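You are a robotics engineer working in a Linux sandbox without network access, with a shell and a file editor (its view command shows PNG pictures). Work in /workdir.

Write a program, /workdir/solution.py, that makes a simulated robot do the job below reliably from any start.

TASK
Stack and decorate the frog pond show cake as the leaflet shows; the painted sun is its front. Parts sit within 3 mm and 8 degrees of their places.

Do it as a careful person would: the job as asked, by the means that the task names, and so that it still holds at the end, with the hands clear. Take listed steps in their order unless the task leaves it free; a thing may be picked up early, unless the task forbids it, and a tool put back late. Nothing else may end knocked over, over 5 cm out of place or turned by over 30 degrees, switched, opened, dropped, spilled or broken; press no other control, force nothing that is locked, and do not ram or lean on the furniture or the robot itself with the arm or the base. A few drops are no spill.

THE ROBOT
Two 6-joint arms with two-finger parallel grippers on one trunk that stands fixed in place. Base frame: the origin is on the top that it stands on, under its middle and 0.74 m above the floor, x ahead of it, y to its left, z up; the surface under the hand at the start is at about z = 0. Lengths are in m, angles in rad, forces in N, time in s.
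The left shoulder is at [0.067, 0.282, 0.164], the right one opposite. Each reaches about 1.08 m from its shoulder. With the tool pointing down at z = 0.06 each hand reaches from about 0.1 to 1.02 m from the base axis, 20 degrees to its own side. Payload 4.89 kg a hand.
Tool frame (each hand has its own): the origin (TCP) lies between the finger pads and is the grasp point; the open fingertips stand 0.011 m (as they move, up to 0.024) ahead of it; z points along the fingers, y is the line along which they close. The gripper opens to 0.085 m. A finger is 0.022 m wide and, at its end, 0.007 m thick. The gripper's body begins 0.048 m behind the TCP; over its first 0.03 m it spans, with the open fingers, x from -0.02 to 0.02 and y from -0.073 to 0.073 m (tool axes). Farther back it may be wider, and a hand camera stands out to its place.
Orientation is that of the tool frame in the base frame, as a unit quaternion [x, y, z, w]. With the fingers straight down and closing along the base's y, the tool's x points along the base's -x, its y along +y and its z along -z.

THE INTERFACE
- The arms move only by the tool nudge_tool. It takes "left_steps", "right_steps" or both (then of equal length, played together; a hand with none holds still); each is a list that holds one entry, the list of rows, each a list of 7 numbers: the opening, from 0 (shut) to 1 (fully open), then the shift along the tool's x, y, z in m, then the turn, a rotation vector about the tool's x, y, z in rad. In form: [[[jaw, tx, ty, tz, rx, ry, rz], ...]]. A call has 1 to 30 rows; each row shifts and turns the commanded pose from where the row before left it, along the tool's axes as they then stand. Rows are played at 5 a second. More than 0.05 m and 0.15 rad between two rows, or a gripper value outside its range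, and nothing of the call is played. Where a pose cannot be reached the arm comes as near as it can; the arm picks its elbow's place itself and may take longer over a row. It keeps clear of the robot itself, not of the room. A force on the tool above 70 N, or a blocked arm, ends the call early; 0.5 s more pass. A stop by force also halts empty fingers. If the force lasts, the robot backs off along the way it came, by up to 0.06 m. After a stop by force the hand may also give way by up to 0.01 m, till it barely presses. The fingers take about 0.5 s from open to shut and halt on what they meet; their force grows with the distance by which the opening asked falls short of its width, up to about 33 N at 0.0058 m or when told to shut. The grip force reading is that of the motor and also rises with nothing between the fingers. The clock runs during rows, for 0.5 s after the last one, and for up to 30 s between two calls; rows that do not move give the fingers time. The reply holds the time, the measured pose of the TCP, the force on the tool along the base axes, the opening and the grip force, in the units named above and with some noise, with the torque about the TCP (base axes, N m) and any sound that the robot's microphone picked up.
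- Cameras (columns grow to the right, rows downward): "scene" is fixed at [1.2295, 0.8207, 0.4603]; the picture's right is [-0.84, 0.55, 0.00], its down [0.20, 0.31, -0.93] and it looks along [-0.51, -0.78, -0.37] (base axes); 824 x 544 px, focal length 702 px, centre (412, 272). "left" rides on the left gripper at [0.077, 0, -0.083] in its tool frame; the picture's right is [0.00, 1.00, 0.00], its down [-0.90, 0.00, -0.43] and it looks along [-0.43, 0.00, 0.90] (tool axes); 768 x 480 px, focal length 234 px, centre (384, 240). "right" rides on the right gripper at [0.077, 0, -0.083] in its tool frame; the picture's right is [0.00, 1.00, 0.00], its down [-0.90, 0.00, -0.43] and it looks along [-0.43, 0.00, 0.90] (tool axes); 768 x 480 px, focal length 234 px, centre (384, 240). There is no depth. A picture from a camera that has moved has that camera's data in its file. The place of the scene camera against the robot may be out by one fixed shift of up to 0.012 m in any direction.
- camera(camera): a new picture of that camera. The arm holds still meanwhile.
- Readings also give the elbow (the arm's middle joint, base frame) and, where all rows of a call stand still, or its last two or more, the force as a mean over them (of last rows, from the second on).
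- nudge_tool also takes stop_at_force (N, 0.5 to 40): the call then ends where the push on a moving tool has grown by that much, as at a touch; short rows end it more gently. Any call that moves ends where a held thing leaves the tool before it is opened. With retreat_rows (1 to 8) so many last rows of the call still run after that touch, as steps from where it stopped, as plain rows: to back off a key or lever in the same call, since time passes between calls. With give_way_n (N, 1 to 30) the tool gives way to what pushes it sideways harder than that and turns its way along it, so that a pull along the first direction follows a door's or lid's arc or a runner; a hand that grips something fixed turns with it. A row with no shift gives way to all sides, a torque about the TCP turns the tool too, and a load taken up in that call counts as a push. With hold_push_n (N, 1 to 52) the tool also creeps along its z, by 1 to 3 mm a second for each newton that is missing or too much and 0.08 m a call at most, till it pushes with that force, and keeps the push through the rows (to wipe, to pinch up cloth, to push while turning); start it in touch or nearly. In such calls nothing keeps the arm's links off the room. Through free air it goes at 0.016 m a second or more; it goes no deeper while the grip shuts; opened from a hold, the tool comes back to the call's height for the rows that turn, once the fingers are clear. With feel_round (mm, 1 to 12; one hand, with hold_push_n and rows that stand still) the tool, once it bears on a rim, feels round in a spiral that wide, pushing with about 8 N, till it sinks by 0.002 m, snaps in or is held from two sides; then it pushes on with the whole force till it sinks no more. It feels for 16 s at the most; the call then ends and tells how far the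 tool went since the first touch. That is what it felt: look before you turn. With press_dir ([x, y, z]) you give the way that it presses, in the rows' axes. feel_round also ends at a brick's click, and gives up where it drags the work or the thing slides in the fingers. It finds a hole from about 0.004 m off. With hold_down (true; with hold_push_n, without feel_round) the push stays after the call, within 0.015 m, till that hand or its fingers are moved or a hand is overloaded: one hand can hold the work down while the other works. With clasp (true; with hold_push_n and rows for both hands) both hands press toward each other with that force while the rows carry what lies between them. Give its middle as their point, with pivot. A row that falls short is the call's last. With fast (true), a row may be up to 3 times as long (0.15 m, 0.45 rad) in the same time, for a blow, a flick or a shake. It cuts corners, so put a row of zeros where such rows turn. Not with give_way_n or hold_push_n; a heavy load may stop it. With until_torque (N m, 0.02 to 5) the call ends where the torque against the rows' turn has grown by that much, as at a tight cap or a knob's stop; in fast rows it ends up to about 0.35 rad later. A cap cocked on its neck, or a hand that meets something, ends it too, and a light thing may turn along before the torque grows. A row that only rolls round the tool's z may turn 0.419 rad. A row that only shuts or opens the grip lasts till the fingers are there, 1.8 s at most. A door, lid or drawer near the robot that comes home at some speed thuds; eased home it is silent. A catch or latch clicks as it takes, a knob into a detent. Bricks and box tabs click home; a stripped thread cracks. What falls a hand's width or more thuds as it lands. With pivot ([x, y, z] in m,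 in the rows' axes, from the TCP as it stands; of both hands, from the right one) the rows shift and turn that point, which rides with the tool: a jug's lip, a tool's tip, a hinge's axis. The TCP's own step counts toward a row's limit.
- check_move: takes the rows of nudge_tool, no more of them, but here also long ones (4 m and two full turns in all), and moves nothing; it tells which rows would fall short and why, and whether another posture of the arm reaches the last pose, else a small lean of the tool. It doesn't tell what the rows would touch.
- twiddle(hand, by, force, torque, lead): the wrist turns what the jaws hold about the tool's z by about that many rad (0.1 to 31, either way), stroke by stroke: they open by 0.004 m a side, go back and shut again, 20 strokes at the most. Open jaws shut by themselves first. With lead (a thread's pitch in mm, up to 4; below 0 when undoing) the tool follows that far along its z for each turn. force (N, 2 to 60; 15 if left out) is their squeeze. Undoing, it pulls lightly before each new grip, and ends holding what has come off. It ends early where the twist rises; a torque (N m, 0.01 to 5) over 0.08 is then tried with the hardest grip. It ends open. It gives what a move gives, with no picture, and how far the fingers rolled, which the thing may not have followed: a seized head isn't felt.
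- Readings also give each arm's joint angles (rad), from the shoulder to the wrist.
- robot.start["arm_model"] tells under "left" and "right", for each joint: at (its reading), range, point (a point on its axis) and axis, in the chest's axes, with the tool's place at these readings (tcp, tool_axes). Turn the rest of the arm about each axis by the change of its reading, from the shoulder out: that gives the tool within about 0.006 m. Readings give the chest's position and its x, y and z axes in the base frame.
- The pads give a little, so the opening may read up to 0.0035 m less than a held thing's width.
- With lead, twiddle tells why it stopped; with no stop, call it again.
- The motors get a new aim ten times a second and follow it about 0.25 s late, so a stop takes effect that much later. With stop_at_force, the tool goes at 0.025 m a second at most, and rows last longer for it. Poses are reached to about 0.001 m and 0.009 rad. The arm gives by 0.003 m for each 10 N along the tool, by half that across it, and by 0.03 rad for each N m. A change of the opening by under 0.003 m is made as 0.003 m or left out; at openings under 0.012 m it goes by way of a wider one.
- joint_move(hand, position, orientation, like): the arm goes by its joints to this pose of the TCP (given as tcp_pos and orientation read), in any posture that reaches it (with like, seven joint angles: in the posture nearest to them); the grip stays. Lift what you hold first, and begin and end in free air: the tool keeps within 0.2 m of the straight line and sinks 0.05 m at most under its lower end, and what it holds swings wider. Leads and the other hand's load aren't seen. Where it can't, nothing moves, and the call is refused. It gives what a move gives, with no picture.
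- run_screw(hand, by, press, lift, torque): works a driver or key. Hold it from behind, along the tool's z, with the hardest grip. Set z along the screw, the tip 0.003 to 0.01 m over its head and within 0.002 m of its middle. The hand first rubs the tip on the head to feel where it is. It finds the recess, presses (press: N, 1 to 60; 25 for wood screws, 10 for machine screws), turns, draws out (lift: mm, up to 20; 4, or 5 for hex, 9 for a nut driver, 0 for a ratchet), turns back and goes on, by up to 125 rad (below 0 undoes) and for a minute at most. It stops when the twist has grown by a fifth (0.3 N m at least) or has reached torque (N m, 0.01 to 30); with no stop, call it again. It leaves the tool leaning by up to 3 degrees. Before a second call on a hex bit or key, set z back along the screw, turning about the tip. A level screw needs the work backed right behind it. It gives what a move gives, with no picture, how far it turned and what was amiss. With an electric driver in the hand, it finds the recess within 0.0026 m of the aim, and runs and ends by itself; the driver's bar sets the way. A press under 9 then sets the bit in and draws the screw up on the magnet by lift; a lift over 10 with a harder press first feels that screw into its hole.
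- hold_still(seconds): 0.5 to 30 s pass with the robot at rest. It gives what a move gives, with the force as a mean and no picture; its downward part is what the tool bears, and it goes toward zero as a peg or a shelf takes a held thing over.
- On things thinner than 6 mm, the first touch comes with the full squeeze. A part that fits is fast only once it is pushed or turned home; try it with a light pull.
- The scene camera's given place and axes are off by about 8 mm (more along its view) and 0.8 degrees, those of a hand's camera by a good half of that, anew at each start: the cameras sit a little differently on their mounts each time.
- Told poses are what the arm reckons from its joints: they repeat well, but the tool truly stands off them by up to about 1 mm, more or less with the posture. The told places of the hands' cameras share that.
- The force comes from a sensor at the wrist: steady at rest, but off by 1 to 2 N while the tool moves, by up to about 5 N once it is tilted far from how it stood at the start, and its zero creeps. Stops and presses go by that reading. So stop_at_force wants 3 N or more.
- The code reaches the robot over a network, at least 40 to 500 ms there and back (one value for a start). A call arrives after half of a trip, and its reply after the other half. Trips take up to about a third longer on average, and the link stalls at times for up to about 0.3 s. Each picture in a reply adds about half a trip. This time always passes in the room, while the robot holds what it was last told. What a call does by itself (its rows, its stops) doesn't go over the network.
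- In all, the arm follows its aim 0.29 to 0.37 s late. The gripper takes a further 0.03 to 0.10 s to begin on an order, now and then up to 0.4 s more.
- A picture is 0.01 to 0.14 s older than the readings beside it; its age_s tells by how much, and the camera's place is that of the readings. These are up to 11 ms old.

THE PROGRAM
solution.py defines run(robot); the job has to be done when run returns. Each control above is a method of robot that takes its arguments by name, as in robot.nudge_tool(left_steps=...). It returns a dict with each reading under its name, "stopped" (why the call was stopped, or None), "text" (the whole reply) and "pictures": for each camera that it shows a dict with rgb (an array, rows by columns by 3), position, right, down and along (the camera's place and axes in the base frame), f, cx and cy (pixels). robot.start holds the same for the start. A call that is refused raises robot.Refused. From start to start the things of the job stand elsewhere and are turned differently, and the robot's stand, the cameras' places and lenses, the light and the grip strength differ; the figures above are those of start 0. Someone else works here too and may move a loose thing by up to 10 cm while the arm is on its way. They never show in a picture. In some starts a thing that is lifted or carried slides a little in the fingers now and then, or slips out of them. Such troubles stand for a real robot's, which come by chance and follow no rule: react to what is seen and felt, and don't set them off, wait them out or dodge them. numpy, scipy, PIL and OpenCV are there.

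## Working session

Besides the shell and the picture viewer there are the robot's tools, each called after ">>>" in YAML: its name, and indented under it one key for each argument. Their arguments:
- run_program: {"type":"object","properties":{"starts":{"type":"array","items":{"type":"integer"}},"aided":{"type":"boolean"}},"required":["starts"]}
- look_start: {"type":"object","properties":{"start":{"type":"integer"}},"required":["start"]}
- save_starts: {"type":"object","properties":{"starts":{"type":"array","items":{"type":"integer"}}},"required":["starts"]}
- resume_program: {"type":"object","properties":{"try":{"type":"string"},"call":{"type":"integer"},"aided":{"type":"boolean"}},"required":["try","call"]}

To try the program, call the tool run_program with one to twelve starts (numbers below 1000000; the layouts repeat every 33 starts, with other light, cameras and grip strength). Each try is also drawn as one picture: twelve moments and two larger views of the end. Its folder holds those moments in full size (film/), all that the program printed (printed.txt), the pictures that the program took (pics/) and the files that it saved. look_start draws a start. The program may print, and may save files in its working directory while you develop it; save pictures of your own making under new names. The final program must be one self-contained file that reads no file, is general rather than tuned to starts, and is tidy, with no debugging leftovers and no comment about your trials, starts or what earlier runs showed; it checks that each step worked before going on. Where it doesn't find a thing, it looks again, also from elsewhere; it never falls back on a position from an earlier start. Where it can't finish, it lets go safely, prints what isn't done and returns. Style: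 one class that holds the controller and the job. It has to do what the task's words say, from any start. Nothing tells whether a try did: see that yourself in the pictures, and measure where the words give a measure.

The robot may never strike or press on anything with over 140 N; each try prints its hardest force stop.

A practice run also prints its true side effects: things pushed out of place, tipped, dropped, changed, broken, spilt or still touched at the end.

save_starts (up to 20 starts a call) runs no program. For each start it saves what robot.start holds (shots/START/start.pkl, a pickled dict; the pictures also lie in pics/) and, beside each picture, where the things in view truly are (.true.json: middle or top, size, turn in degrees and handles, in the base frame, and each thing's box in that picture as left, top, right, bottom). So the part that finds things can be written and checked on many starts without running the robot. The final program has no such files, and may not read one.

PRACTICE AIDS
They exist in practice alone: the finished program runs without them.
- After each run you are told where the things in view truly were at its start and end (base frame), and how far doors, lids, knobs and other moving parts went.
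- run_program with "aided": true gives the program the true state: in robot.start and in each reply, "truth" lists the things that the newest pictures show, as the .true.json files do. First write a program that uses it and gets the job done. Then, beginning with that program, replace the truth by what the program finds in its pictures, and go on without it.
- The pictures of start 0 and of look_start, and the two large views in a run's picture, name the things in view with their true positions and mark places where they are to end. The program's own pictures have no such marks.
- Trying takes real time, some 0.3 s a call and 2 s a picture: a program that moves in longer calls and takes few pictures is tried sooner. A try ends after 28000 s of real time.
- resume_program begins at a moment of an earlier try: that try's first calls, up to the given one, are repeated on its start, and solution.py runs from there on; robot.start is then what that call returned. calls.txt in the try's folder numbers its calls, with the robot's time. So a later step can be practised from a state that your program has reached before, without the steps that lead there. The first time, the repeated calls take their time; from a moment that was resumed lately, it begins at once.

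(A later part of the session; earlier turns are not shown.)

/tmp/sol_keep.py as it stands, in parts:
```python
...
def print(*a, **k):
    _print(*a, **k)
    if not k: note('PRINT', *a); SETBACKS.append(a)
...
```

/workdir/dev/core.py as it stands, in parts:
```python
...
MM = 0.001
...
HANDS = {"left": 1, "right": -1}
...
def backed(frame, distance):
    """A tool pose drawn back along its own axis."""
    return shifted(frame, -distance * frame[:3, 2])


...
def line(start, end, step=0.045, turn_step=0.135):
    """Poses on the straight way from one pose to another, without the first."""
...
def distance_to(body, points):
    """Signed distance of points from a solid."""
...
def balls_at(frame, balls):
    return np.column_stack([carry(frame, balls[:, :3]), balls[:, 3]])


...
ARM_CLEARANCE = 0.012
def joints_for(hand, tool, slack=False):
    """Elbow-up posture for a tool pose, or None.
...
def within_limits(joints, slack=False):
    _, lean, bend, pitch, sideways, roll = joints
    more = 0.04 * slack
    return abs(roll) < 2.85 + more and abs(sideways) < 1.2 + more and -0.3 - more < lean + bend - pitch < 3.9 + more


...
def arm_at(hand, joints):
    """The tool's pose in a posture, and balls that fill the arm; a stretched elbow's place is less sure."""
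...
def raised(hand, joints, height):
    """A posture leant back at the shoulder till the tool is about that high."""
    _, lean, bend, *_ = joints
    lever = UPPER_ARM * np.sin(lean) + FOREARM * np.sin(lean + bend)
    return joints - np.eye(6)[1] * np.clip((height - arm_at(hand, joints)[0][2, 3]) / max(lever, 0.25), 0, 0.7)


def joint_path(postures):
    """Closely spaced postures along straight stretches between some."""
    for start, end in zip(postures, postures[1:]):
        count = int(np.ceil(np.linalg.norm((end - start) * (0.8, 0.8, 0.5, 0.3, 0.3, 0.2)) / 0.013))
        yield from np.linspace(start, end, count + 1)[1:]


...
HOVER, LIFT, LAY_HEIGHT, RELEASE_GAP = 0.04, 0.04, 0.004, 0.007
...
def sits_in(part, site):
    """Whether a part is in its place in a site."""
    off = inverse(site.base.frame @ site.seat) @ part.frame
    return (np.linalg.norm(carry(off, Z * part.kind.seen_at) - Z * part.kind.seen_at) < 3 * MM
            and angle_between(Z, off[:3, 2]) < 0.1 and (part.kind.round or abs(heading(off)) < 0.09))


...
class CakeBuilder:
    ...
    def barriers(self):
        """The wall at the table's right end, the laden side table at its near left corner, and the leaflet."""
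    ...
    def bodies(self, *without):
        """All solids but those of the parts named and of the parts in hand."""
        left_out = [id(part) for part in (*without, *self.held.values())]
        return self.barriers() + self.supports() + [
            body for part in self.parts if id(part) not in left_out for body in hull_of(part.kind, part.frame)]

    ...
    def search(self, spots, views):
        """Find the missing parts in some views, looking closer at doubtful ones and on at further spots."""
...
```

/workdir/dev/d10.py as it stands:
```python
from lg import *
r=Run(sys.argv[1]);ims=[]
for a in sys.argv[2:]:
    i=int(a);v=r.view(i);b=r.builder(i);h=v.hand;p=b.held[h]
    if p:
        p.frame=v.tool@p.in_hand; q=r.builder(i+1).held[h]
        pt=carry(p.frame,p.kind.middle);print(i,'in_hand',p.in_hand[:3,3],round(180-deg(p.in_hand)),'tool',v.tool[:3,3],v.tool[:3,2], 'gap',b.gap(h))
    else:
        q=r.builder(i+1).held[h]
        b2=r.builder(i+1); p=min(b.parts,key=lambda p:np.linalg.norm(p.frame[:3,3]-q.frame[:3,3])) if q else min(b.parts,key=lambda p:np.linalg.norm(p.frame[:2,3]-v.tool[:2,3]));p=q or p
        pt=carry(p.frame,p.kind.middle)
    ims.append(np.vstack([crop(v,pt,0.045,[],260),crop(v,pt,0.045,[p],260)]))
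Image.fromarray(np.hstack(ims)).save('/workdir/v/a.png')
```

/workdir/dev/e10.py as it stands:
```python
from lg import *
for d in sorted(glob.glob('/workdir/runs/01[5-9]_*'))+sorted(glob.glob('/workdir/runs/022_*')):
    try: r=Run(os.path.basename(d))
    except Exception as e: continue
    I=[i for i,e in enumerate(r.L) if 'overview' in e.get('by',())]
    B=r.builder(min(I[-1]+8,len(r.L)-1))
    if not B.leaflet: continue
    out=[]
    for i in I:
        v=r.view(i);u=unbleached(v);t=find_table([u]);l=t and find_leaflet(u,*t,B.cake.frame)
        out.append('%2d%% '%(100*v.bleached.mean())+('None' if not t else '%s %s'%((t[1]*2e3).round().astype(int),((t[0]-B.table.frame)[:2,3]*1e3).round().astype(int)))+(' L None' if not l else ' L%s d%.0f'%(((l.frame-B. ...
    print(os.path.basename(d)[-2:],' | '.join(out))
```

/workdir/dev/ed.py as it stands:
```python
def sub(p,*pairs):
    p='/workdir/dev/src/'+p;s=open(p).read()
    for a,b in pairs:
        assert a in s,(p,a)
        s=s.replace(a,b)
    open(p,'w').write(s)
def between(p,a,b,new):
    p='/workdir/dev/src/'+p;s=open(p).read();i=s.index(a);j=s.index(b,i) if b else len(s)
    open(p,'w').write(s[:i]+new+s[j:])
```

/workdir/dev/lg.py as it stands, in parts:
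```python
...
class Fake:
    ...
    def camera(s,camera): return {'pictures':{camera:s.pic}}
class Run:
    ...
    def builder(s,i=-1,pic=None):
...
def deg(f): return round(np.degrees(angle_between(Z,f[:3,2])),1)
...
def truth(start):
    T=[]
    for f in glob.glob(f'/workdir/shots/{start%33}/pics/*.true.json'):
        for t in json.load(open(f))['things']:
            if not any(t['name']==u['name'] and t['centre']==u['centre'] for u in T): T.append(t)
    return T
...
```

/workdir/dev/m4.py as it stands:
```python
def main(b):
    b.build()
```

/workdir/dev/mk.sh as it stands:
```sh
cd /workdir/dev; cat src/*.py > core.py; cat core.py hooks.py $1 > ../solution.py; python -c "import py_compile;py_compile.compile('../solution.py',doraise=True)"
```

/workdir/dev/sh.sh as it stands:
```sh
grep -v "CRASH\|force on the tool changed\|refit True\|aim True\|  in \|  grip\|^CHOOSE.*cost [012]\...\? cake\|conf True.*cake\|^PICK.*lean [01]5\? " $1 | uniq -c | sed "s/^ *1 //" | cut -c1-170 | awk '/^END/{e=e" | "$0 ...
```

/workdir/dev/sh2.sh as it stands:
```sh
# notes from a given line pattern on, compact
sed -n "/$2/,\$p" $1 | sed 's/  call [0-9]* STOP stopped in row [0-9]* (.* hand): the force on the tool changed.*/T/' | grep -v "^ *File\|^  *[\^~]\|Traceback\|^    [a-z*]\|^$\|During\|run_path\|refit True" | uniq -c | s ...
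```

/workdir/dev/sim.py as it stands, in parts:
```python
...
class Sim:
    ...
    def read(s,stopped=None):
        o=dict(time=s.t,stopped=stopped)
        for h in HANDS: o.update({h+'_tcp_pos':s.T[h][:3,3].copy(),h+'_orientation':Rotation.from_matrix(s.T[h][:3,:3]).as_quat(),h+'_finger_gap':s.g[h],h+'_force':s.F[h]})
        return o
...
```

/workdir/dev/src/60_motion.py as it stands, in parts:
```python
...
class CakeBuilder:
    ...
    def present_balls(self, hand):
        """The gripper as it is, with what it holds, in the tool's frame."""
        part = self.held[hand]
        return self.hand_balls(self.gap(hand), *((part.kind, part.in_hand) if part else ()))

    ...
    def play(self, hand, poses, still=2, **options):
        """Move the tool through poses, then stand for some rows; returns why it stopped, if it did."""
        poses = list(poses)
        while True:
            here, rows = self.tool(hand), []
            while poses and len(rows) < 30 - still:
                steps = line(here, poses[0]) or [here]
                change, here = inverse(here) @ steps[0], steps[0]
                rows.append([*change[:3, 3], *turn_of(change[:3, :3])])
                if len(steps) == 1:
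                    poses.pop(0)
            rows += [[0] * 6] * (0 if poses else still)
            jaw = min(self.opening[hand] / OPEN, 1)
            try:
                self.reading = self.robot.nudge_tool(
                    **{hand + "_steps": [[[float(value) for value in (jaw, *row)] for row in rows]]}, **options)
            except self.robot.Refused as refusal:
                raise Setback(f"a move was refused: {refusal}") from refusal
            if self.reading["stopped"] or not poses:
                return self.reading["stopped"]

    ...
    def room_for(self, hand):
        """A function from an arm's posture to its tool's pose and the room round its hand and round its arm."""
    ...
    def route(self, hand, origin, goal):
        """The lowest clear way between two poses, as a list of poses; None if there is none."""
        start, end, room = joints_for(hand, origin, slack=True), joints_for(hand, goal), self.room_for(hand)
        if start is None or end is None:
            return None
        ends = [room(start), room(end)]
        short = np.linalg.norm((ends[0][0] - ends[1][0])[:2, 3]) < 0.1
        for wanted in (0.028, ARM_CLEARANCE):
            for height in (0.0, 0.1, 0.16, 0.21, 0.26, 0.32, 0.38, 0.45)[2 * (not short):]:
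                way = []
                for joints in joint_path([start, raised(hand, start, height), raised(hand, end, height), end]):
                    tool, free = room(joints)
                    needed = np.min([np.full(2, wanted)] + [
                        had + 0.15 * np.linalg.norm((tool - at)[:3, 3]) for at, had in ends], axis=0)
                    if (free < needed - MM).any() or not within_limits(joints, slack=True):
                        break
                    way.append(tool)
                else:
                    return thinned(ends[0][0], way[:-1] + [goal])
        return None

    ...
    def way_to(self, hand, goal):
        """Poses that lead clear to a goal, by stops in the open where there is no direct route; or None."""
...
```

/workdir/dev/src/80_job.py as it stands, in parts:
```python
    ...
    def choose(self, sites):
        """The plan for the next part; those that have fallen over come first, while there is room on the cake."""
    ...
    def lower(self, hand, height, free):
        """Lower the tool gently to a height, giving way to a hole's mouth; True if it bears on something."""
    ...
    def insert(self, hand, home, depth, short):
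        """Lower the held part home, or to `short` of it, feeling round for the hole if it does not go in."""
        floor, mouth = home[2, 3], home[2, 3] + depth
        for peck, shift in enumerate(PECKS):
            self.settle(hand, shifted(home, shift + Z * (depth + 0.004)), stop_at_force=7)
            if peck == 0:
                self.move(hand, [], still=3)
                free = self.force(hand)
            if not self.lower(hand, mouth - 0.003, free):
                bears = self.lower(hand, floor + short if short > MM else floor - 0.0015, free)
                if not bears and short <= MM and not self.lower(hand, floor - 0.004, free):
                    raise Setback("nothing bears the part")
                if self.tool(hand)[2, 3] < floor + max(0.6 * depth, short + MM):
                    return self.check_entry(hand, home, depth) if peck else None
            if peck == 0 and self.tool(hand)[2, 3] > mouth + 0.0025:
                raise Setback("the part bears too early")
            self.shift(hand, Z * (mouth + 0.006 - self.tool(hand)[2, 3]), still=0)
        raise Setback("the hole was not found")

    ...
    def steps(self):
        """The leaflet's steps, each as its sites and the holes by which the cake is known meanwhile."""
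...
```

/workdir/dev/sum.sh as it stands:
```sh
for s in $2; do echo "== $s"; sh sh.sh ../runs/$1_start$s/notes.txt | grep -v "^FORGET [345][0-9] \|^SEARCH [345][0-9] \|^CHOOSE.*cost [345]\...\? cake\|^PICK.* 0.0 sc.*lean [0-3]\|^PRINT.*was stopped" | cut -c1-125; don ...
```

```bash
cd /workdir/dev; sed -i 's/    B=r.builder/    if not I: continue\n    B=r.builder/; s/01\[5-9\]_/01[7-9]_/' e10.py; python e10.py
```

```text
52  0% [1197  645] [7 0] L[0 0] d1 |  0% [1197  666] [0 0] L[1 9] d4
57  0% [1200  639] [2 2] L[ 0 -1] d3 |  8% [1197  633] [ 1 -3] L[-1 10] d4 | 11% [1200  642] [0 2] L[ 14 -25] d1
60  0% [1200  648] [-1  1] L[0 0] d2 |  0% [1197  645] [ 0 -3] L[1 7] d3 |  0% [1203  645] [0 0] L[ 24 -28] d3
67  0% [1200  621] [-1 -1] L[0 0] d2 |  0% [1200  612] [5 0] L[0 8] d2
73  0% [1200  654] [2 0] L[0 0] d1 |  6% [1197  657] [ 0 -1] L[ 0 11] d4 |  0% [1200  672] [-7 -3] L[ 10 -24] d3
53  2% [1200  687] [-2  0] L[ 0 -1] d3 |  0% [1200  669] [ 9 -1] L[ 0 10] d4
54  0% [1203  642] [8 2] L[0 0] d1 |  0% [1200  669] [-2  0] L[0 9] d4
55  0% [1200  660] [0 0] L[0 1] d2 |  0% [1197  657] [ 1 -2] L[-1  9] d4
56 14% [1200  702] [-3  3] L[ 1 -4] d4 |  0% [1197  702] [0 2] L[ 2 10] d4
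58  0% [1200  699] [1 0] L[ -1 -10] d5 |  0% [1194  699] [-2 -3] L[0 0] d3
59  0% [1197  633] [-2  0] L[ 0 -8] d3 |  0% [1197  621] [4 0] L[0 0] d3
61  0% [1200  675] [13 -2] L[0 0] d2 |  2% [1201  701] [3 0] L[1 9] d3
62  0% [1200  651] [0 0] L[0 0] d2 |  0% [1197  639] [ 3 -2] L[ 0 12] d4
63  0% [1200  663] [2 2] L[ 0 -5] d3 |  5% [1197  666] [0 0] L[0 2] d2
64  0% [1200  654] [-1  0] L[0 0] d2 |  3% [1197  639] [ 9 -2] L[1 7] d3
65  0% [1203  672] [-2  0] L[ 0 -8] d2 |  0% [1200  667] [0 0] L[0 0] d2
66  0% [1200  642] [22  0] L[0 0] d3 |  7% [1197  687] [ 0 -2] L[ 2 11] d6
68 14% [1209  675] [  3 140] L[0 0] d5
69  0% [1200  660] [2 2] L[-1 -8] d3 |  5% [1197  663] [0 0] L[0 0] d3
70  0% [1200  699] [-2  0] L[ -1 -12] d3 |  0% [1194  669] [13 -3] L[0 0] d3
88  0% [1203  666] [0 0] L[0 0] d2 |  0% [1200  666] [ 0 -2] L[-1  8] d4
95  0% [1200  628] [6 0] L[0 0] d1 |  0% [1197  639] [0 0] L[ 1 10] d3 | 10% [1201  646] [-2  0] L[ 12 -26] d3
98  0% [1196  645] [14  2] L[0 0] d2 |  0% [1194  672] [-1 -1] L[1 9] d3
```

```bash
cd /workdir/dev; sh sum.sh 022 "95 88 70"; cat > e3.py <<'E'
from lg import *
r=Run(sys.argv[1]);b=r.builder(-1)
n=[len(e['state']['mishaps']['left'])+len(e['state']['mishaps']['right']) for e in r.L]
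for i in range(1,len(n)):
  if n[i]>n[i-1]:
    b=r.builder(i)
    for h in HANDS:
      for j in b.mishaps[h][len(r.L[i-1]['state']['mishaps'][h]):]:
        if len(j)<6: print(i,h,j);continue
        S=b.bodies();t,arm=arm_at(h,j);D=np.array([distance_to(s,arm[:,:3])-arm[:,3] for s in S]);a,k=np.unravel_index(D.argmin(),D.shape);print(i,h,j,t[:3,3],a,k,round(D.min(),4),arm[k],b.leaflet.frame[:2,3])
E
python e3.py 022_start95
```

```text
== 95
      3 NOPLAN
CHOOSE left lily pad [976.3  92.2   0. ] 0.0 cost 10.52 cake cpu 88
LEAFLET left [ 0.0282 -0.0278  0.    ] [ 12.3 -25.3   0. ] -3.9 0.0024129922432730155
CHOOSE left lily pad [976.3  92.2   0. ] 0.0 cost 9.33 cake cpu 89
UNBLOCK left   9.3 cpu 89
  call 185 STOP stopped in row 3 (left hand): the arm was blocked (upper arm on something outside); the commanded pose is now
CHOOSE left lily pad [976.3  92.2   0. ] 0.0 cost 9.54 cake cpu 91
PICK 186-197 pic49 left lily pad [975.9  92.2   0. ] 0.0 sc 0.92 lean 45 spin 90 gap 30.4 Fz -1.4
  aim False [0. 0. 0.]
cpu 219 sim 1179.7 calls 494 pics 109

== 88
PICK 423-432 pic96 right candle [ 838.5 -106.5   11.8] 0.0 sc 0.66 lean 5 spin 90 gap 9.9 Fz -0.2
cpu 166 sim 958.7 calls 468 pics 105

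== 70
      2 FORGET 204 pic50 water lily [634.1 321.9   0. ] 0.78
PRINT setback: the water lily is not where it was
SEARCH 209 pic52 missing [] t 497
CHOOSE left water lily [577.1 393.2  35.2] 177.8 cost 8.19 TABLE cpu 84
PICK 209-220 pic54 left water lily [577.  392.6  35. ] 180.0 sc 0.7 lean 120 spin 90 gap 6.0 Fz -3.4
PICK 488-499 pic109 right candle [ 862.8 -114.6   11.8] 0.0 sc 0.73 lean 5 spin 90 gap 10.1 Fz -0.8
cpu 162 sim 1205.9 calls 513 pics 113

48 left [-0.0307  1.1189  0.8935 -0.501  -0.6414  0.8464] [0.9686 0.1132 0.06  ] 2 44 0.0158 [0.4362 0.2154 0.3116 0.0304] [ 0.5603 -0.005 ]
48 left [-0.0383  1.1524  0.874  -0.4884 -0.6423  0.8451] [0.9683 0.1061 0.04  ] 2 44 0.0053 [0.4407 0.2123 0.2987 0.0304] [ 0.5603 -0.005 ]
```

```bash
cd /workdir/dev; sh sh2.sh ../runs/022_start98/notes.txt "CHOOSE.*lily pad" 150 | grep -v "aim True\|  in \[" | tail -82 | cut -c1-135
```

```text
CHOOSE left lily pad [760.8  78.5   0.4] 1.5 cost 2.22 cake cpu 38
PICK 125-136 pic36 left lily pad [760.3  78.1   0. ] 0.0 sc 0.9 lean 15 spin 90 gap 30.4 Fz 0.6
  grip pic37 [ 0.1 -0.1  0.3] [ 0.  0. -0.] sc 0.96
  conf True pic38 0.95 [-0.  0.  0.] cake t 300
CHOOSE left lily pad [783.7 206.1   0.4] 6.4 cost 3.07 cake cpu 47
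PICK 147-156 pic40 left lily pad [781.2 205.5   0. ] 0.0 sc 0.9 lean 30 spin 90 gap 30.4 Fz 0.6
  grip pic41 [0.4 0.3 0.7] [ 0. -0. -0.] sc 0.95
  conf True pic42 0.95 [0. 0. 0.] cake t 343
CHOOSE left lily pad [568.  471.1   0.9] 0.8 cost 2.12 cake cpu 58
PICK 167-178 pic44 left lily pad [568.2 471.    0. ] 0.0 sc 0.92 lean 0 spin 90 gap 30.4 Fz -0.1
  grip pic45 [ 0.   0.4 -1.1] [-0. -0. -0.] sc 0.95
  conf True pic46 0.96 [ 0. -0.  0.] cake t 394
CHOOSE left water lily [406.2  32.9   1. ] 6.4 cost 1.23 cake cpu 72
PICK 189-197 pic48 left water lily [409.2  32.5   0. ] 0.0 sc 0.78 lean 0 spin 90 gap 27.6 Fz 0.1
  grip pic49 [-0.  -0.7 -0.4] [ 0.1 -0.  -0. ] sc 0.76
  conf True pic50 0.7 [-0.  0.  0.] cake t 441
CHOOSE left water lily [434.9 226.1   1.2] 11.5 cost 1.21 cake cpu 86
      2 FORGET 212 pic52 water lily [439.1 221.6   0. ] 0.78
PRINT setback: the water lily is not where it was
SEARCH 217 pic54 missing [] t 462
CHOOSE left water lily [391.5 245.4  36.5] 178.6 cost 13.84 TABLE cpu 108
PICK 217-225 pic56 left water lily [391.2 244.4  35. ] 180.0 sc 0.66 lean 120 spin 90 gap 5.7 Fz 1.4
  call 227 STOP stopped in row 6 (left hand): the held thing left the tool; the commanded pose is now the measured one
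PRINT setback: the left hand was stopped: stopped in row 6 (left hand): the held thing left the tool; the commanded pose is now the mea
FORGET 228 pic56 water lily [605.4 495.4  65.7] 0.66
SEARCH 265 pic74 missing ['water lily'] t 612
CHOOSE left water lily [705.5 458.8   2.1] 17.1 cost 7.67 cake cpu 143
PRINT setback: the left hand has no clear way
CHOOSE left water lily [698.5 454.    0. ] 0.0 cost 6.66 cake cpu 156
PRINT setback: the left hand has no clear way
CHOOSE left water lily [698.2 453.9   0. ] 0.0 cost 6.99 cake cpu 168
PRINT setback: the left hand has no clear way
CHOOSE left water lily [698.1 453.7   0. ] 0.0 cost 7.19 cake cpu 177
PRINT setback: the left hand has no clear way
CHOOSE left water lily [698.2 453.8   0. ] 0.0 cost 7.78 cake cpu 190
PICK 278-289 pic80 left water lily [698.3 453.5   0. ] 0.0 sc 0.77 lean 30 spin 90 gap 27.6 Fz 1.3
  grip pic81 [-3.4  0.   6. ] [-0.  0. -0.] sc 0.68
PRINT setback: nothing bears the part
  grip pic82 [ 0.3  0.3 -0.8] [0.1 0.  0. ] sc 0.68
PRINT setback: nothing bears the part
  grip pic83 [ 2.2 -0.  -3.7] [-0.1  0.  -0. ] sc 0.64
  conf True pic84 0.61 [-0.  0.  0.] cake t 786
SEARCH 361 pic102 missing ['water lily'] t 892
     13 NOPLAN
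PRINT setback: no water lily can be found and gripped
SEARCH 400 pic120 missing ['water lily'] t 1006
     13 NOPLAN
PRINT setback: no water lily can be found and gripped
SEARCH 439 pic138 missing ['water lily'] t 1120
     13 NOPLAN
PRINT setback: no water lily can be found and gripped
SEARCH 478 pic156 missing ['water lily'] t 1230
     13 NOPLAN
PRINT setback: no water lily can be found and gripped
        **{hand + "_steps": [[[float(value) for value in (jaw, *row)] for row in rows]]}, **options)
RuntimeError: practice cap
PRINT ^^^^^^^^^^^^^^^^^^^^^^^^^^^^^^^^^^^^^^^^^^^^^^^^^^
RuntimeError: practice cap
cpu 324 sim 1230.3 calls 478 pics 158
```

```bash
cd /workdir/dev; python - <<'E'
import glob,re
for f in sorted(glob.glob('/workdir/runs/0*/notes.txt')):
    L=open(f).read().split('\n')
    for i,l in enumerate(L):
        if 'STOP' in l and 'left the tool' in l:
            pk=[x for x in L[:i] if x.startswith('PICK')]
            if not pk: continue
            m=re.match(r'PICK (\S+) (?:pic\d+ )?(\w+) ([a-z ]+)\[(.*?)\] ([\d.]+).*lean (\S+)',pk[-1])
            if not m: continue
            fg=next((x for x in L[i:i+6] if x.startswith('FORGET')),'')
            ch=next((x for x in L[i:] if x.startswith(('CHOOSE','PICK')) and m[3] in x),'')
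            g=lambda s:(re.search(r'\[(.*?)\]( [\d.]+)?',s) or [0,'',''])
            print(f.split('/')[-2][:11],len(pk),m[3][:8],'L'+m[6],'dc',int(l.split()[1])-int(m[1].split('-')[1]),'row',re.search(r'row (\d+)',l)[1],'| from',[round(float(x)) for x in m[4].split()],'lost',[round(float(x)) for x in g(fg)[1].split()],'found',[round(float(x)) for x in g(ch)[1].split()],g(ch)[2])
E
```

```text
015_start46 6 lily pad L165 dc 15 row 4 | from [638, 181, 28] lost [637, 181, 68] found [638, 180, 28]  178.5
017_start73 16 frog  L15 dc 1 row 1 | from [741, 223, 0] lost [738, 223, 51] found [749, 217, 18]  89.4
017_start73 17 frog  L75 dc 16 row 4 | from [750, 217, 18] lost [654, -300, 60] found [554, -314, 17]  88.2
018_start53 6 lily pad L0 dc 22 row 4 | from [627, 272, 0] lost [824, 448, 40] found [824, 448, 0]  1.1
018_start55 15 middle t L15 dc 46 row 4 | from [656, -327, 0] lost [656, -328, 41] found [654, -326, -1]  1.1
018_start58 14 middle t L15 dc 1 row 4 | from [713, -337, 0] lost [718, -272, 133] found [649, -294, -5]  0.6
022_start98 9 water li L120 dc 2 row 6 | from [391, 244, 35] lost [605, 495, 66] found [706, 459, 2]  17.1
```

View /workdir/runs/022_start98/film.png

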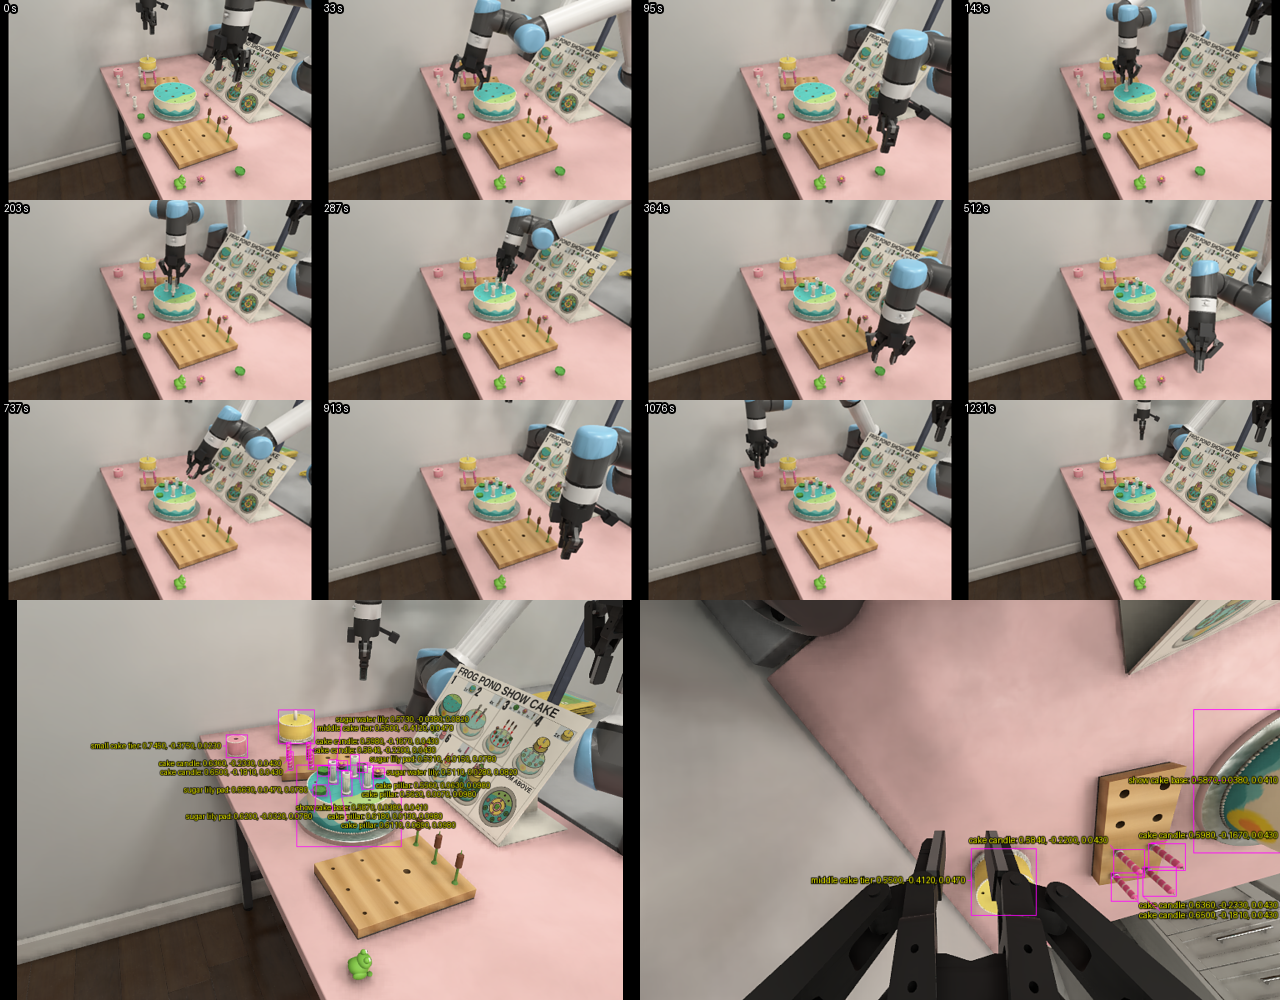

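```bash
cd /workdir/dev; sed -n 223,230p ../runs/022_start98/calls.txt; cat > ../solution.py <<'E'
def run(robot):
    r = robot.start
    print(r['left_tcp_pos'], r['left_orientation'], r['left_finger_gap'], r['text'][:200])
    for cam in ('left','scene','scene'):
        o = robot.camera(camera=cam)
        for t in o.get('truth', []):
            if 'water' in str(t.get('name')) and t['centre'][1]>0.1: print(cam, o['time'], t['centre'], t['tilt'])
        robot.hold_still(seconds=0.5)
E
```

```text
223 500.6 s nudge_tool
224 502.4 s nudge_tool
225 504.0 s nudge_tool
226 510.5 s nudge_tool
227 512.3 s nudge_tool
228 513.9 s nudge_tool
229 516.5 s nudge_tool
230 516.6 s camera
```

>>> resume_program:
  try: "022_start98"
  call: 226
  aided: true

```text
start 98: the program crashed; ended at 511 s after 1 calls; force stops 0; side effects: show lily3 is still touched; picture: runs/023_start98/film.png
truly, at the start (base frame, m): show cake base middle [0.587, 0.038, 0.041], turned 7.0 degrees; middle cake tier middle [0.55, -0.412, 0.047], turned 143.0 degrees; small cake tier middle [0.745, -0.375, 0.023], turned 133.0 degrees; cake candle middle [0.636, -0.233, 0.043], turned 75.0 degrees; cake candle middle [0.65, -0.181, 0.043], turned 75.0 degrees; cake candle middle [0.584, -0.22, 0.043], turned 75.0 degrees; cake candle middle [0.598, -0.167, 0.043], turned 75.0 degrees; cake pillar middle [0.775, -0.246, 0.034], turned 154.0 degrees; cake pillar middle [0.76, -0.01, 0.034], turned -173.0 degrees; cake pillar middle [0.637, -0.307, 0.034], turned -1.0 degrees; cake pillar middle [0.756, -0.139, 0.034], turned -116.0 degrees; sugar lily pad middle [0.569, 0.472, 0.014], turned -53.0 degrees; sugar lily pad middle [0.762, 0.079, 0.014], turned 54.0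 degrees; sugar lily pad middle [0.782, 0.207, 0.014], turned 33.0 degrees; sugar water lily middle [0.699, 0.455, 0.018], turned 111.0 degrees; sugar water lily middle [0.41, 0.033, 0.018], turned 114.0 degrees
truly, at the end (base frame, m): show cake base middle [0.587, 0.038, 0.041], turned 7.0 degrees; middle cake tier middle [0.55, -0.412, 0.047], turned 143.0 degrees; small cake tier middle [0.745, -0.375, 0.023], turned 133.0 degrees; cake candle middle [0.636, -0.233, 0.043], turned 75.0 degrees; cake candle middle [0.65, -0.181, 0.043], turned 75.0 degrees; cake candle middle [0.584, -0.22, 0.043], turned 75.0 degrees; cake candle middle [0.598, -0.167, 0.043], turned 75.0 degrees; cake pillar middle [0.562, 0.007, 0.098], turned 162.0 degrees; cake pillar middle [0.556, 0.063, 0.098], turned -180.0 degrees; cake pillar middle [0.618, 0.013, 0.098], turned -9.0 degrees; cake pillar middle [0.611, 0.069, 0.098], turned -124.0 degrees; sugar lily pad middle [0.663, 0.047, 0.078], turned -57.0 degrees; sugar lily pad middle [0.531, -0.015, 0.078], turned 43.0 degrees; sugar lily pad middle [0.62, -0.032, 0.078], turned 86.0 degrees; sugar water lily middle [0.699, 0.455, 0.018], turned 111.0 degrees; sugar water lily middle [0.573, -0.038, 0.082], turned 61.0 degrees
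[0.5431, 0.4402, 0.1888] [-0.361, 0.89, 0.196, 0.197] 0.0057 time: 510.5
left_tcp_pos: [0.5431, 0.4402, 0.1888]
left_orientation: [-0.361, 0.89, 0.196, 0.197]
left_force: [-0.7, 0.4, 1.0]
left_moment: [-0.14, -0.08, -0.13]
left_finger_gap: 0.0057
left_gripper_f
Traceback (most recent call last):
  File "solution.py", line 7, in run
    if 'water' in str(t.get('name')) and t['centre'][1]>0.1: print(cam, o['time'], t['centre'], t['tilt'])
                                                                        ~^^^^^^^^
KeyError: 'time'
```

>>> resume_program:
  try: "022_start98"
  call: 227
  aided: true

```text
start 98: the program crashed; ended at 513 s after 1 calls; force stops 0; side effects: show lily3 is still touched; picture: runs/024_start98/film.png
truly, at the start (base frame, m): show cake base middle [0.587, 0.038, 0.041], turned 7.0 degrees; middle cake tier middle [0.55, -0.412, 0.047], turned 143.0 degrees; small cake tier middle [0.745, -0.375, 0.023], turned 133.0 degrees; cake candle middle [0.636, -0.233, 0.043], turned 75.0 degrees; cake candle middle [0.65, -0.181, 0.043], turned 75.0 degrees; cake candle middle [0.584, -0.22, 0.043], turned 75.0 degrees; cake candle middle [0.598, -0.167, 0.043], turned 75.0 degrees; cake pillar middle [0.775, -0.246, 0.034], turned 154.0 degrees; cake pillar middle [0.76, -0.01, 0.034], turned -173.0 degrees; cake pillar middle [0.637, -0.307, 0.034], turned -1.0 degrees; cake pillar middle [0.756, -0.139, 0.034], turned -116.0 degrees; sugar lily pad middle [0.569, 0.472, 0.014], turned -53.0 degrees; sugar lily pad middle [0.762, 0.079, 0.014], turned 54.0 degrees; sugar lily pad middle [0.782, 0.207, 0.014], turned 33.0 degrees; sugar water lily middle [0.699, 0.455, 0.018], turned 111.0 degrees; sugar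 water lily middle [0.41, 0.033, 0.018], turned 114.0 degrees
truly, at the end (base frame, m): show cake base middle [0.587, 0.038, 0.041], turned 7.0 degrees; middle cake tier middle [0.55, -0.412, 0.047], turned 143.0 degrees; small cake tier middle [0.745, -0.375, 0.023], turned 133.0 degrees; cake candle middle [0.636, -0.233, 0.043], turned 75.0 degrees; cake candle middle [0.65, -0.181, 0.043], turned 75.0 degrees; cake candle middle [0.584, -0.22, 0.043], turned 75.0 degrees; cake candle middle [0.598, -0.167, 0.043], turned 75.0 degrees; cake pillar middle [0.562, 0.007, 0.098], turned 162.0 degrees; cake pillar middle [0.556, 0.063, 0.098], turned -180.0 degrees; cake pillar middle [0.618, 0.013, 0.098], turned -9.0 degrees; cake pillar middle [0.611, 0.069, 0.098], turned -124.0 degrees; sugar lily pad middle [0.663, 0.047, 0.078], turned -57.0 degrees; sugar lily pad middle [0.531, -0.015, 0.078], turned 43.0 degrees; sugar lily pad middle [0.62, -0.032, 0.078], turned 86.0 degrees; sugar water lily middle [0.699, 0.455, 0.018], turned 111.0 degrees; sugar water lily middle [0.573, -0.038, 0.082], turned 61.0 degrees
[0.6029, 0.4885, 0.0761] [-0.476, 0.826, 0.151, 0.261] 0.0057 time: 512.9
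left_tcp_pos: [0.6029, 0.4885, 0.0761]
left_orientation: [-0.476, 0.826, 0.151, 0.261]
left_force: [0.2, 0.7, 1.5]
left_mean force: [-0.03, 0.37, 1.42]
left_moment: [-0.18, 0.05, -0.07]
le
Traceback (most recent call last):
  File "solution.py", line 7, in run
    if 'water' in str(t.get('name')) and t['centre'][1]>0.1: print(cam, o['time'], t['centre'], t['tilt'])
                                                                        ~^^^^^^^^
KeyError: 'time'
```

```bash
cd /workdir/dev; python - <<'E'
from ed import *
sub('60_motion.py',('''        poses = list(poses)
        while True:''','''        poses, pace = list(poses), (0.0225, 0.0675) if self.held[hand] else ()
        while True:'''),('steps = line(here, poses[0]) or [here]','steps = line(here, poses[0], *pace) or [here]'),
('''"""Move the tool through poses, then stand for some rows; returns why it stopped, if it did."""''','''"""Move the tool through poses, slowly with a load, then stand for some rows; returns why it stopped, if so."""'''))
sub('80_job.py',('not self.lower(hand, floor - 0.004, free)','not self.lower(hand, floor - 0.009, free)'))
E
sh mk.sh m4.py; python e3.py 022_start98 | tail -9;  cat > e2.py <<'E'
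from lg import *
def why(b,hand,origin,goal):
    start, end, room = joints_for(hand, origin, slack=True), joints_for(hand, goal), b.room_for(hand)
    ends = [room(start), room(end)];print('ends',ends[0][1],ends[1][1],start,end)
    for height in (0.0, 0.1, 0.16, 0.21, 0.26, 0.32, 0.38, 0.45):
        for k,joints in enumerate(joint_path([start, raised(hand, start, height), raised(hand, end, height), end])):
            tool, free = room(joints)
            needed = np.min([np.full(2, ARM_CLEARANCE)] + [had + 0.15 * np.linalg.norm((tool - at)[:3, 3]) for at, had in ends], axis=0)
            if (free < needed - MM).any() or not within_limits(joints, slack=True):
                S=b.bodies();arm=arm_at(hand,joints)[1];D=np.array([distance_to(s,arm[:,:3])-arm[:,3] for s in S]);i,j=np.unravel_index(D.argmin(),D.shape)
                hb=balls_at(tool,b.present_balls(hand));D2=np.array([(distance_to(s,hb[:,:3])-hb[:,3]).min() for s in S])
                print(height,k,free,needed,within_limits(joints,True),joints[:3],'arm',i,j,'hand',D2.argmin(),S[D2.argmin()].frame[:3,3]);break
        else: print(height,'ok')
if __name__=='__main__':
    r=Run('022_start98')
    b=r.builder(76);b.mishaps={'left':[],'right':[]}
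    S=b.steps()[2][0];S=[s for s in S if not any(p.placed and p.kind is s.kind and sits_in(p,s) for p in b.parts)]
    pl=b.choose(S);print(pl.cost,180-deg(pl.in_hand));b.opening['left']=pl.opening
    why(b,'left',b.tool('left'),backed(pl.tool,HOVER))
E
python e2.py; sh sh2.sh ../runs/022_start69/notes.txt "CHOOSE.*pillar" 400 | grep -B5 -A9 "hole was not" | cut -c1-130 | head -50
```

```text
76 left [ 0.5725  0.6378  1.6796  0.4426 -0.7953 -0.6795] [0.6957 0.4647 0.0433] 2 15 0.0098 [0.173  0.3287 0.2255 0.0545] [0.34  0.055]
77 left [0.6189 0.4776 1.9108]
77 left [ 0.5689  0.5469  1.9143  0.0616 -0.7835  1.658 ] [0.6934 0.4632 0.045 ] 2 15 0.0084 [0.1679 0.3252 0.2293 0.0545] [0.34  0.055]
78 left [0.5993 0.673  2.3423]
78 left [ 0.5343  0.7572  2.2386 -0.8726 -0.6797 -2.6562] [0.6854 0.4576 0.0406] 2 15 0.0098 [0.1755 0.328  0.2196 0.0545] [0.34  0.055]
79 left [0.5594 0.6446 1.4961]
79 left [ 0.5235  0.6635  1.5565  0.4749 -0.6517  2.2739] [0.6983 0.4642 0.045 ] 2 15 0.0081 [0.1698 0.324  0.2243 0.0545] [0.34  0.055]
82 left [-0.6472  0.3269  2.0477 -0.391   0.3534  2.4533] [0.4984 0.0257 0.1125] 2 72 0.0518 [0.294  0.0752 0.2785 0.043 ] [0.34  0.055]
83 left [-0.3651  0.2482  2.1864 -0.4531 -0.2748 -2.6403] [0.5033 0.0368 0.1123] 57 83 0.0795 [0.4656 0.0881 0.2222 0.043 ] [0.34  0.055]
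5.281591157593216 60.0
ends [0.03   0.0168] [0.0249 0.0139] [ 0.298   0.3008  1.8772 -0.2534 -0.0114 -0.8521] [ 0.5546  0.906   1.1013  0.9081 -0.622  -0.4268]
0.0 4 [0.03   0.0107] [0.012 0.012] True [0.3194 0.3512 1.8125] arm 2 18 hand 73 [0.6985 0.454  0.0265]
0.1 4 [0.03   0.0108] [0.012 0.012] True [0.3205 0.3489 1.8091] arm 2 18 hand 73 [0.6985 0.454  0.0265]
0.16 12 [0.03   0.0109] [0.012 0.012] True [0.3392 0.3319 1.7525] arm 2 18 hand 73 [0.6985 0.454  0.0265]
0.21 28 [0.03   0.0104] [0.012 0.012] True [0.3776 0.3091 1.6364] arm 2 18 hand 73 [0.6985 0.454  0.0265]
0.26 42 [0.03   0.0102] [0.012 0.012] True [0.4111 0.2866 1.5352] arm 2 18 hand 37 [0.5206 0.3443 0.0956]
0.32 60 [0.03   0.0105] [0.012 0.012] True [0.4452 0.2582 1.432 ] arm 2 18 hand 37 [0.5206 0.3443 0.0956]
0.38 77 [0.03   0.0105] [0.012 0.012] True [0.4772 0.2365 1.3353] arm 2 18 hand 37 [0.5206 0.3443 0.0956]
0.45 95 [0.03   0.0108] [0.012 0.012] True [0.5072 0.205  1.2445] arm 2 15 hand 37 [0.5206 0.3443 0.0956]
  conf True pic64 0.67 [ 0. -0.  0.] cake t 554
CHOOSE left water lily [881.1 410.6   6.4] 4.5 cost 2.83 cake cpu 101
PICK 254-265 pic66 left water lily [880.8 414.8   0. ] 0.0 sc 0.82 lean 15 spin 90 gap 27.1 Fz -0.9
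  grip pic67 [ 0.3 -0.4 -1.1] [0. 0. 0.] sc 0.8
  aim True [ 0.5  2.1 -0. ]
19T;PRINT setback: the hole was not found
  grip pic68 [ 0.1  0.8 -0.5] [-0.1 -0.  -0. ] sc 0.76
  aim False [0. 0. 0.]
  aim True [-0.9 -1.  -0. ]
  grip pic70 [-0.  -0.1  0.1] [-0.  0. -0.] sc 0.76
19T;PRINT setback: the hole was not found
  grip pic71 [-0.1  0.   0.3] [-0. -0. -0.] sc 0.77
  aim False [0. 0. 0.]
  aim True [-0.1 -0.  -0. ]
  grip pic73 [-0.  -0.9  0.1] [ 0.1 -0.   0. ] sc 0.78
19T;PRINT setback: the hole was not found
  grip pic74 [-0.2  0.2  0.8] [ 0. -0.  0.] sc 0.82
  aim True [-0.2  1.2 -0. ]
19T;PRINT setback: the hole was not found
FORGET 733 pic74 water lily [880.6 414.9   0.8] 0.82
SEARCH 737 pic76 missing [] t 1310
CHOOSE left water lily [882.3 405.3   5.1] 66.3 cost 2.7 cake cpu 110
FORGET 741 pic78 frog [931.  384.6  11.1] 0.74
PRINT setback: a part has been moved
FORGET 750 pic82 frog [937.1 384.4  19.8] 0.66
SEARCH 750 pic82 missing [] t 1346
CHOOSE left water lily [882.2 407.8   1.4] 65.0 cost 3.77 cake cpu 131
PICK 750-761 pic84 left water lily [882.7 406.7   1.4] 65.0 sc 0.69 lean 30 spin 90 gap 27.1 Fz -0.8
```

```bash
cd /workdir/dev; python - <<'E'
from ed import *
sub('60_motion.py',('''        for wanted in (0.028, ARM_CLEARANCE):
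            for height in (0.0, 0.1, 0.16, 0.21, 0.26, 0.32, 0.38, 0.45)[2 * (not short):]:
                way = []
                for joints in joint_path([start, raised(hand, start, height), raised(hand, end, height), end]):
''','''        for wanted, early_swing in ((0.028, 0.5), (ARM_CLEARANCE, 0.5), (ARM_CLEARANCE, 1), (ARM_CLEARANCE, 0)):
            for height in (0.0, 0.1, 0.16, 0.21, 0.26, 0.32, 0.38, 0.45)[2 * (not short):]:
                way, up, over = [], raised(hand, start, height), raised(hand, end, height)
                midway = up + (over - up) * np.append(early_swing, [1 - early_swing] * 5)
                for joints in joint_path([start, up, midway, over, end]):
'''))
E
sh mk.sh m4.py; cat > e11.py <<'E'
from e2 import *
r=Run('022_start98');b=r.builder(80)
for i in (76,77,78,79):
    a=r.builder(i-1);j=r.builder(i).mishaps['left'][-1];goal=backed(arm_at('left',j)[0],HOVER);t=time.time();a.opening['left']=0.04
    w=a.way_to('left',goal);print(i,w and len(w),round(time.time()-t,1))
for t in truth(3):
    if 'water' in t['name'] or 'frog' in t['name']: print(t)
E
python e11.py; python d10.py 022_start69 65 66 67 68 74
```

```text
76 None 16.0
77 None 11.0
78 None 8.9
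79 None 17.2
{'name': 'sugar water lily', 'centre': [0.88, 0.411, 0.023], 'size': [0.028, 0.028, 0.035], 'yaw': 171.0, 'tilt': 11, 'foot_top_z': [0.003, 0.044], 'box': [437, 389, 458, 414]}
{'name': 'sugar water lily', 'centre': [0.65, 0.253, 0.018], 'size': [0.028, 0.028, 0.035], 'yaw': 161.0, 'tilt': 0, 'foot_top_z': [0.0, 0.035], 'box': [520, 321, 535, 343]}
67 in_hand [-0.001   0.      0.0443] 15 tool [0.8587 0.0333 0.1643] [-0.0026 -0.2579 -0.9662] gap 0.0271
68 in_hand [-0.0007 -0.0004  0.0432] 15 tool [0.8463 0.0215 0.1637] [ 0.2495  0.0647 -0.9662] gap 0.0271
74 in_hand [-0.0007 -0.0006  0.0431] 15 tool [0.836  0.2632 0.1063] [-0.0021 -0.2621 -0.965 ] gap 0.0271
```

View /workdir/v/a.png

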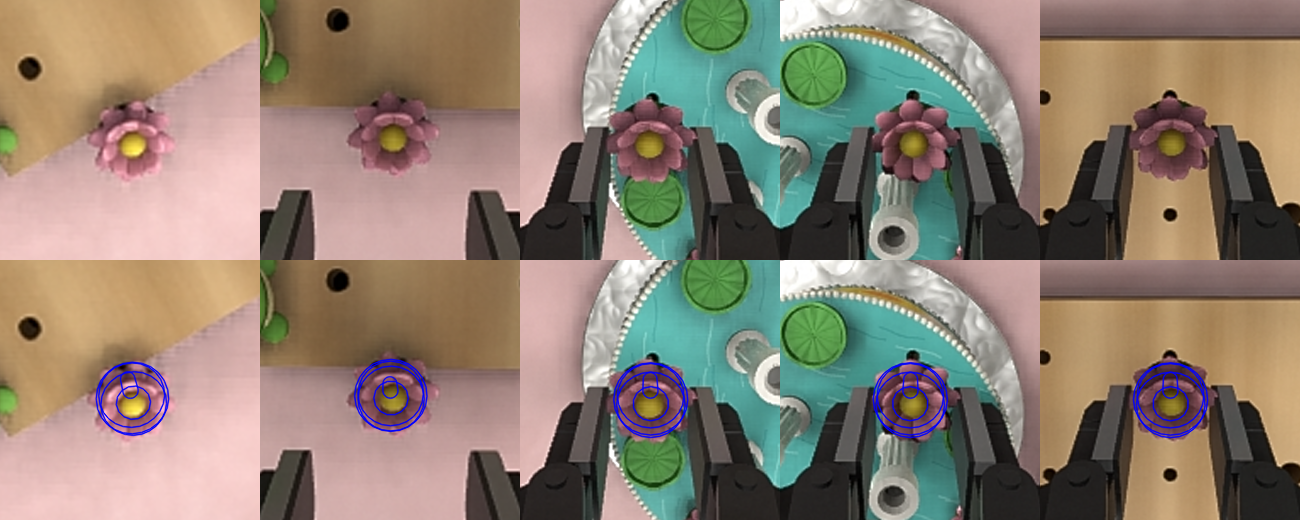

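```bash
cd /workdir/dev; cat > e12.py <<'E'
from e2 import *
r=Run('022_start98');b=r.builder(80)
S=b.barriers()
print('     ',' '.join('%4.1f'%x for x in np.arange(0,1.11,0.1)))
for lean in np.arange(-0.5,1.11,0.1):
    row=[]
    for be in np.arange(0,1.11,0.1):
        arm=arm_at('left',np.array([be,lean,1.5,0,0,0]))[1][:47];row.append(min((distance_to(s,arm[:,:3])-arm[:,3]).min() for s in S))
    print('%5.1f'%lean,' '.join('%4d'%(x*1e3) for x in row))
E
python e12.py
```

```text
       0.0  0.1  0.2  0.3  0.4  0.5  0.6  0.7  0.8  0.9  1.0  1.1
 -0.5   88   76   65   50   35   22   10    2    0    2    3    0
 -0.4   88   76   65   50   35   22   10    2    0    2    3    4
 -0.3   88   76   65   50   35   22   10    2    0    2    3    7
 -0.2   88   76   65   50   35   22   10    2    0    2    3    7
 -0.1   87   74   60   47   35   22   10    2    0    2    3    7
 -0.0   80   66   53   40   29   19   10    2    0    2    3    7
  0.1   72   59   46   34   23   14    9    2    0    2    3    7
  0.2   63   49   37   26   17   11    7    2    0    2    3    7
  0.3   49   37   26   16    9    7    7    2    0    2    3    7
  0.4   36   24   14    8    3    5    7    2    0    2    3    7
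  0.5   21   11    3    0    0    5    8    2    0    2    3    7
  0.6    5   -2   -6   -6    0    7   10    2    0    2    3    7
  0.7   -9  -15  -14   -8    0    7   10    2    0    2    3    7
  0.8  -24  -26  -17   -6    3    8   10    2    0    2    3    7
  0.9  -39  -28  -16   -4    6   10   10    2    0    2    3    7
  1.0  -41  -27  -14   -2    8   12   10    2    0    2    3    7
  1.1  -40  -26  -13    0    9   13   10    2    0    2    3    7
```

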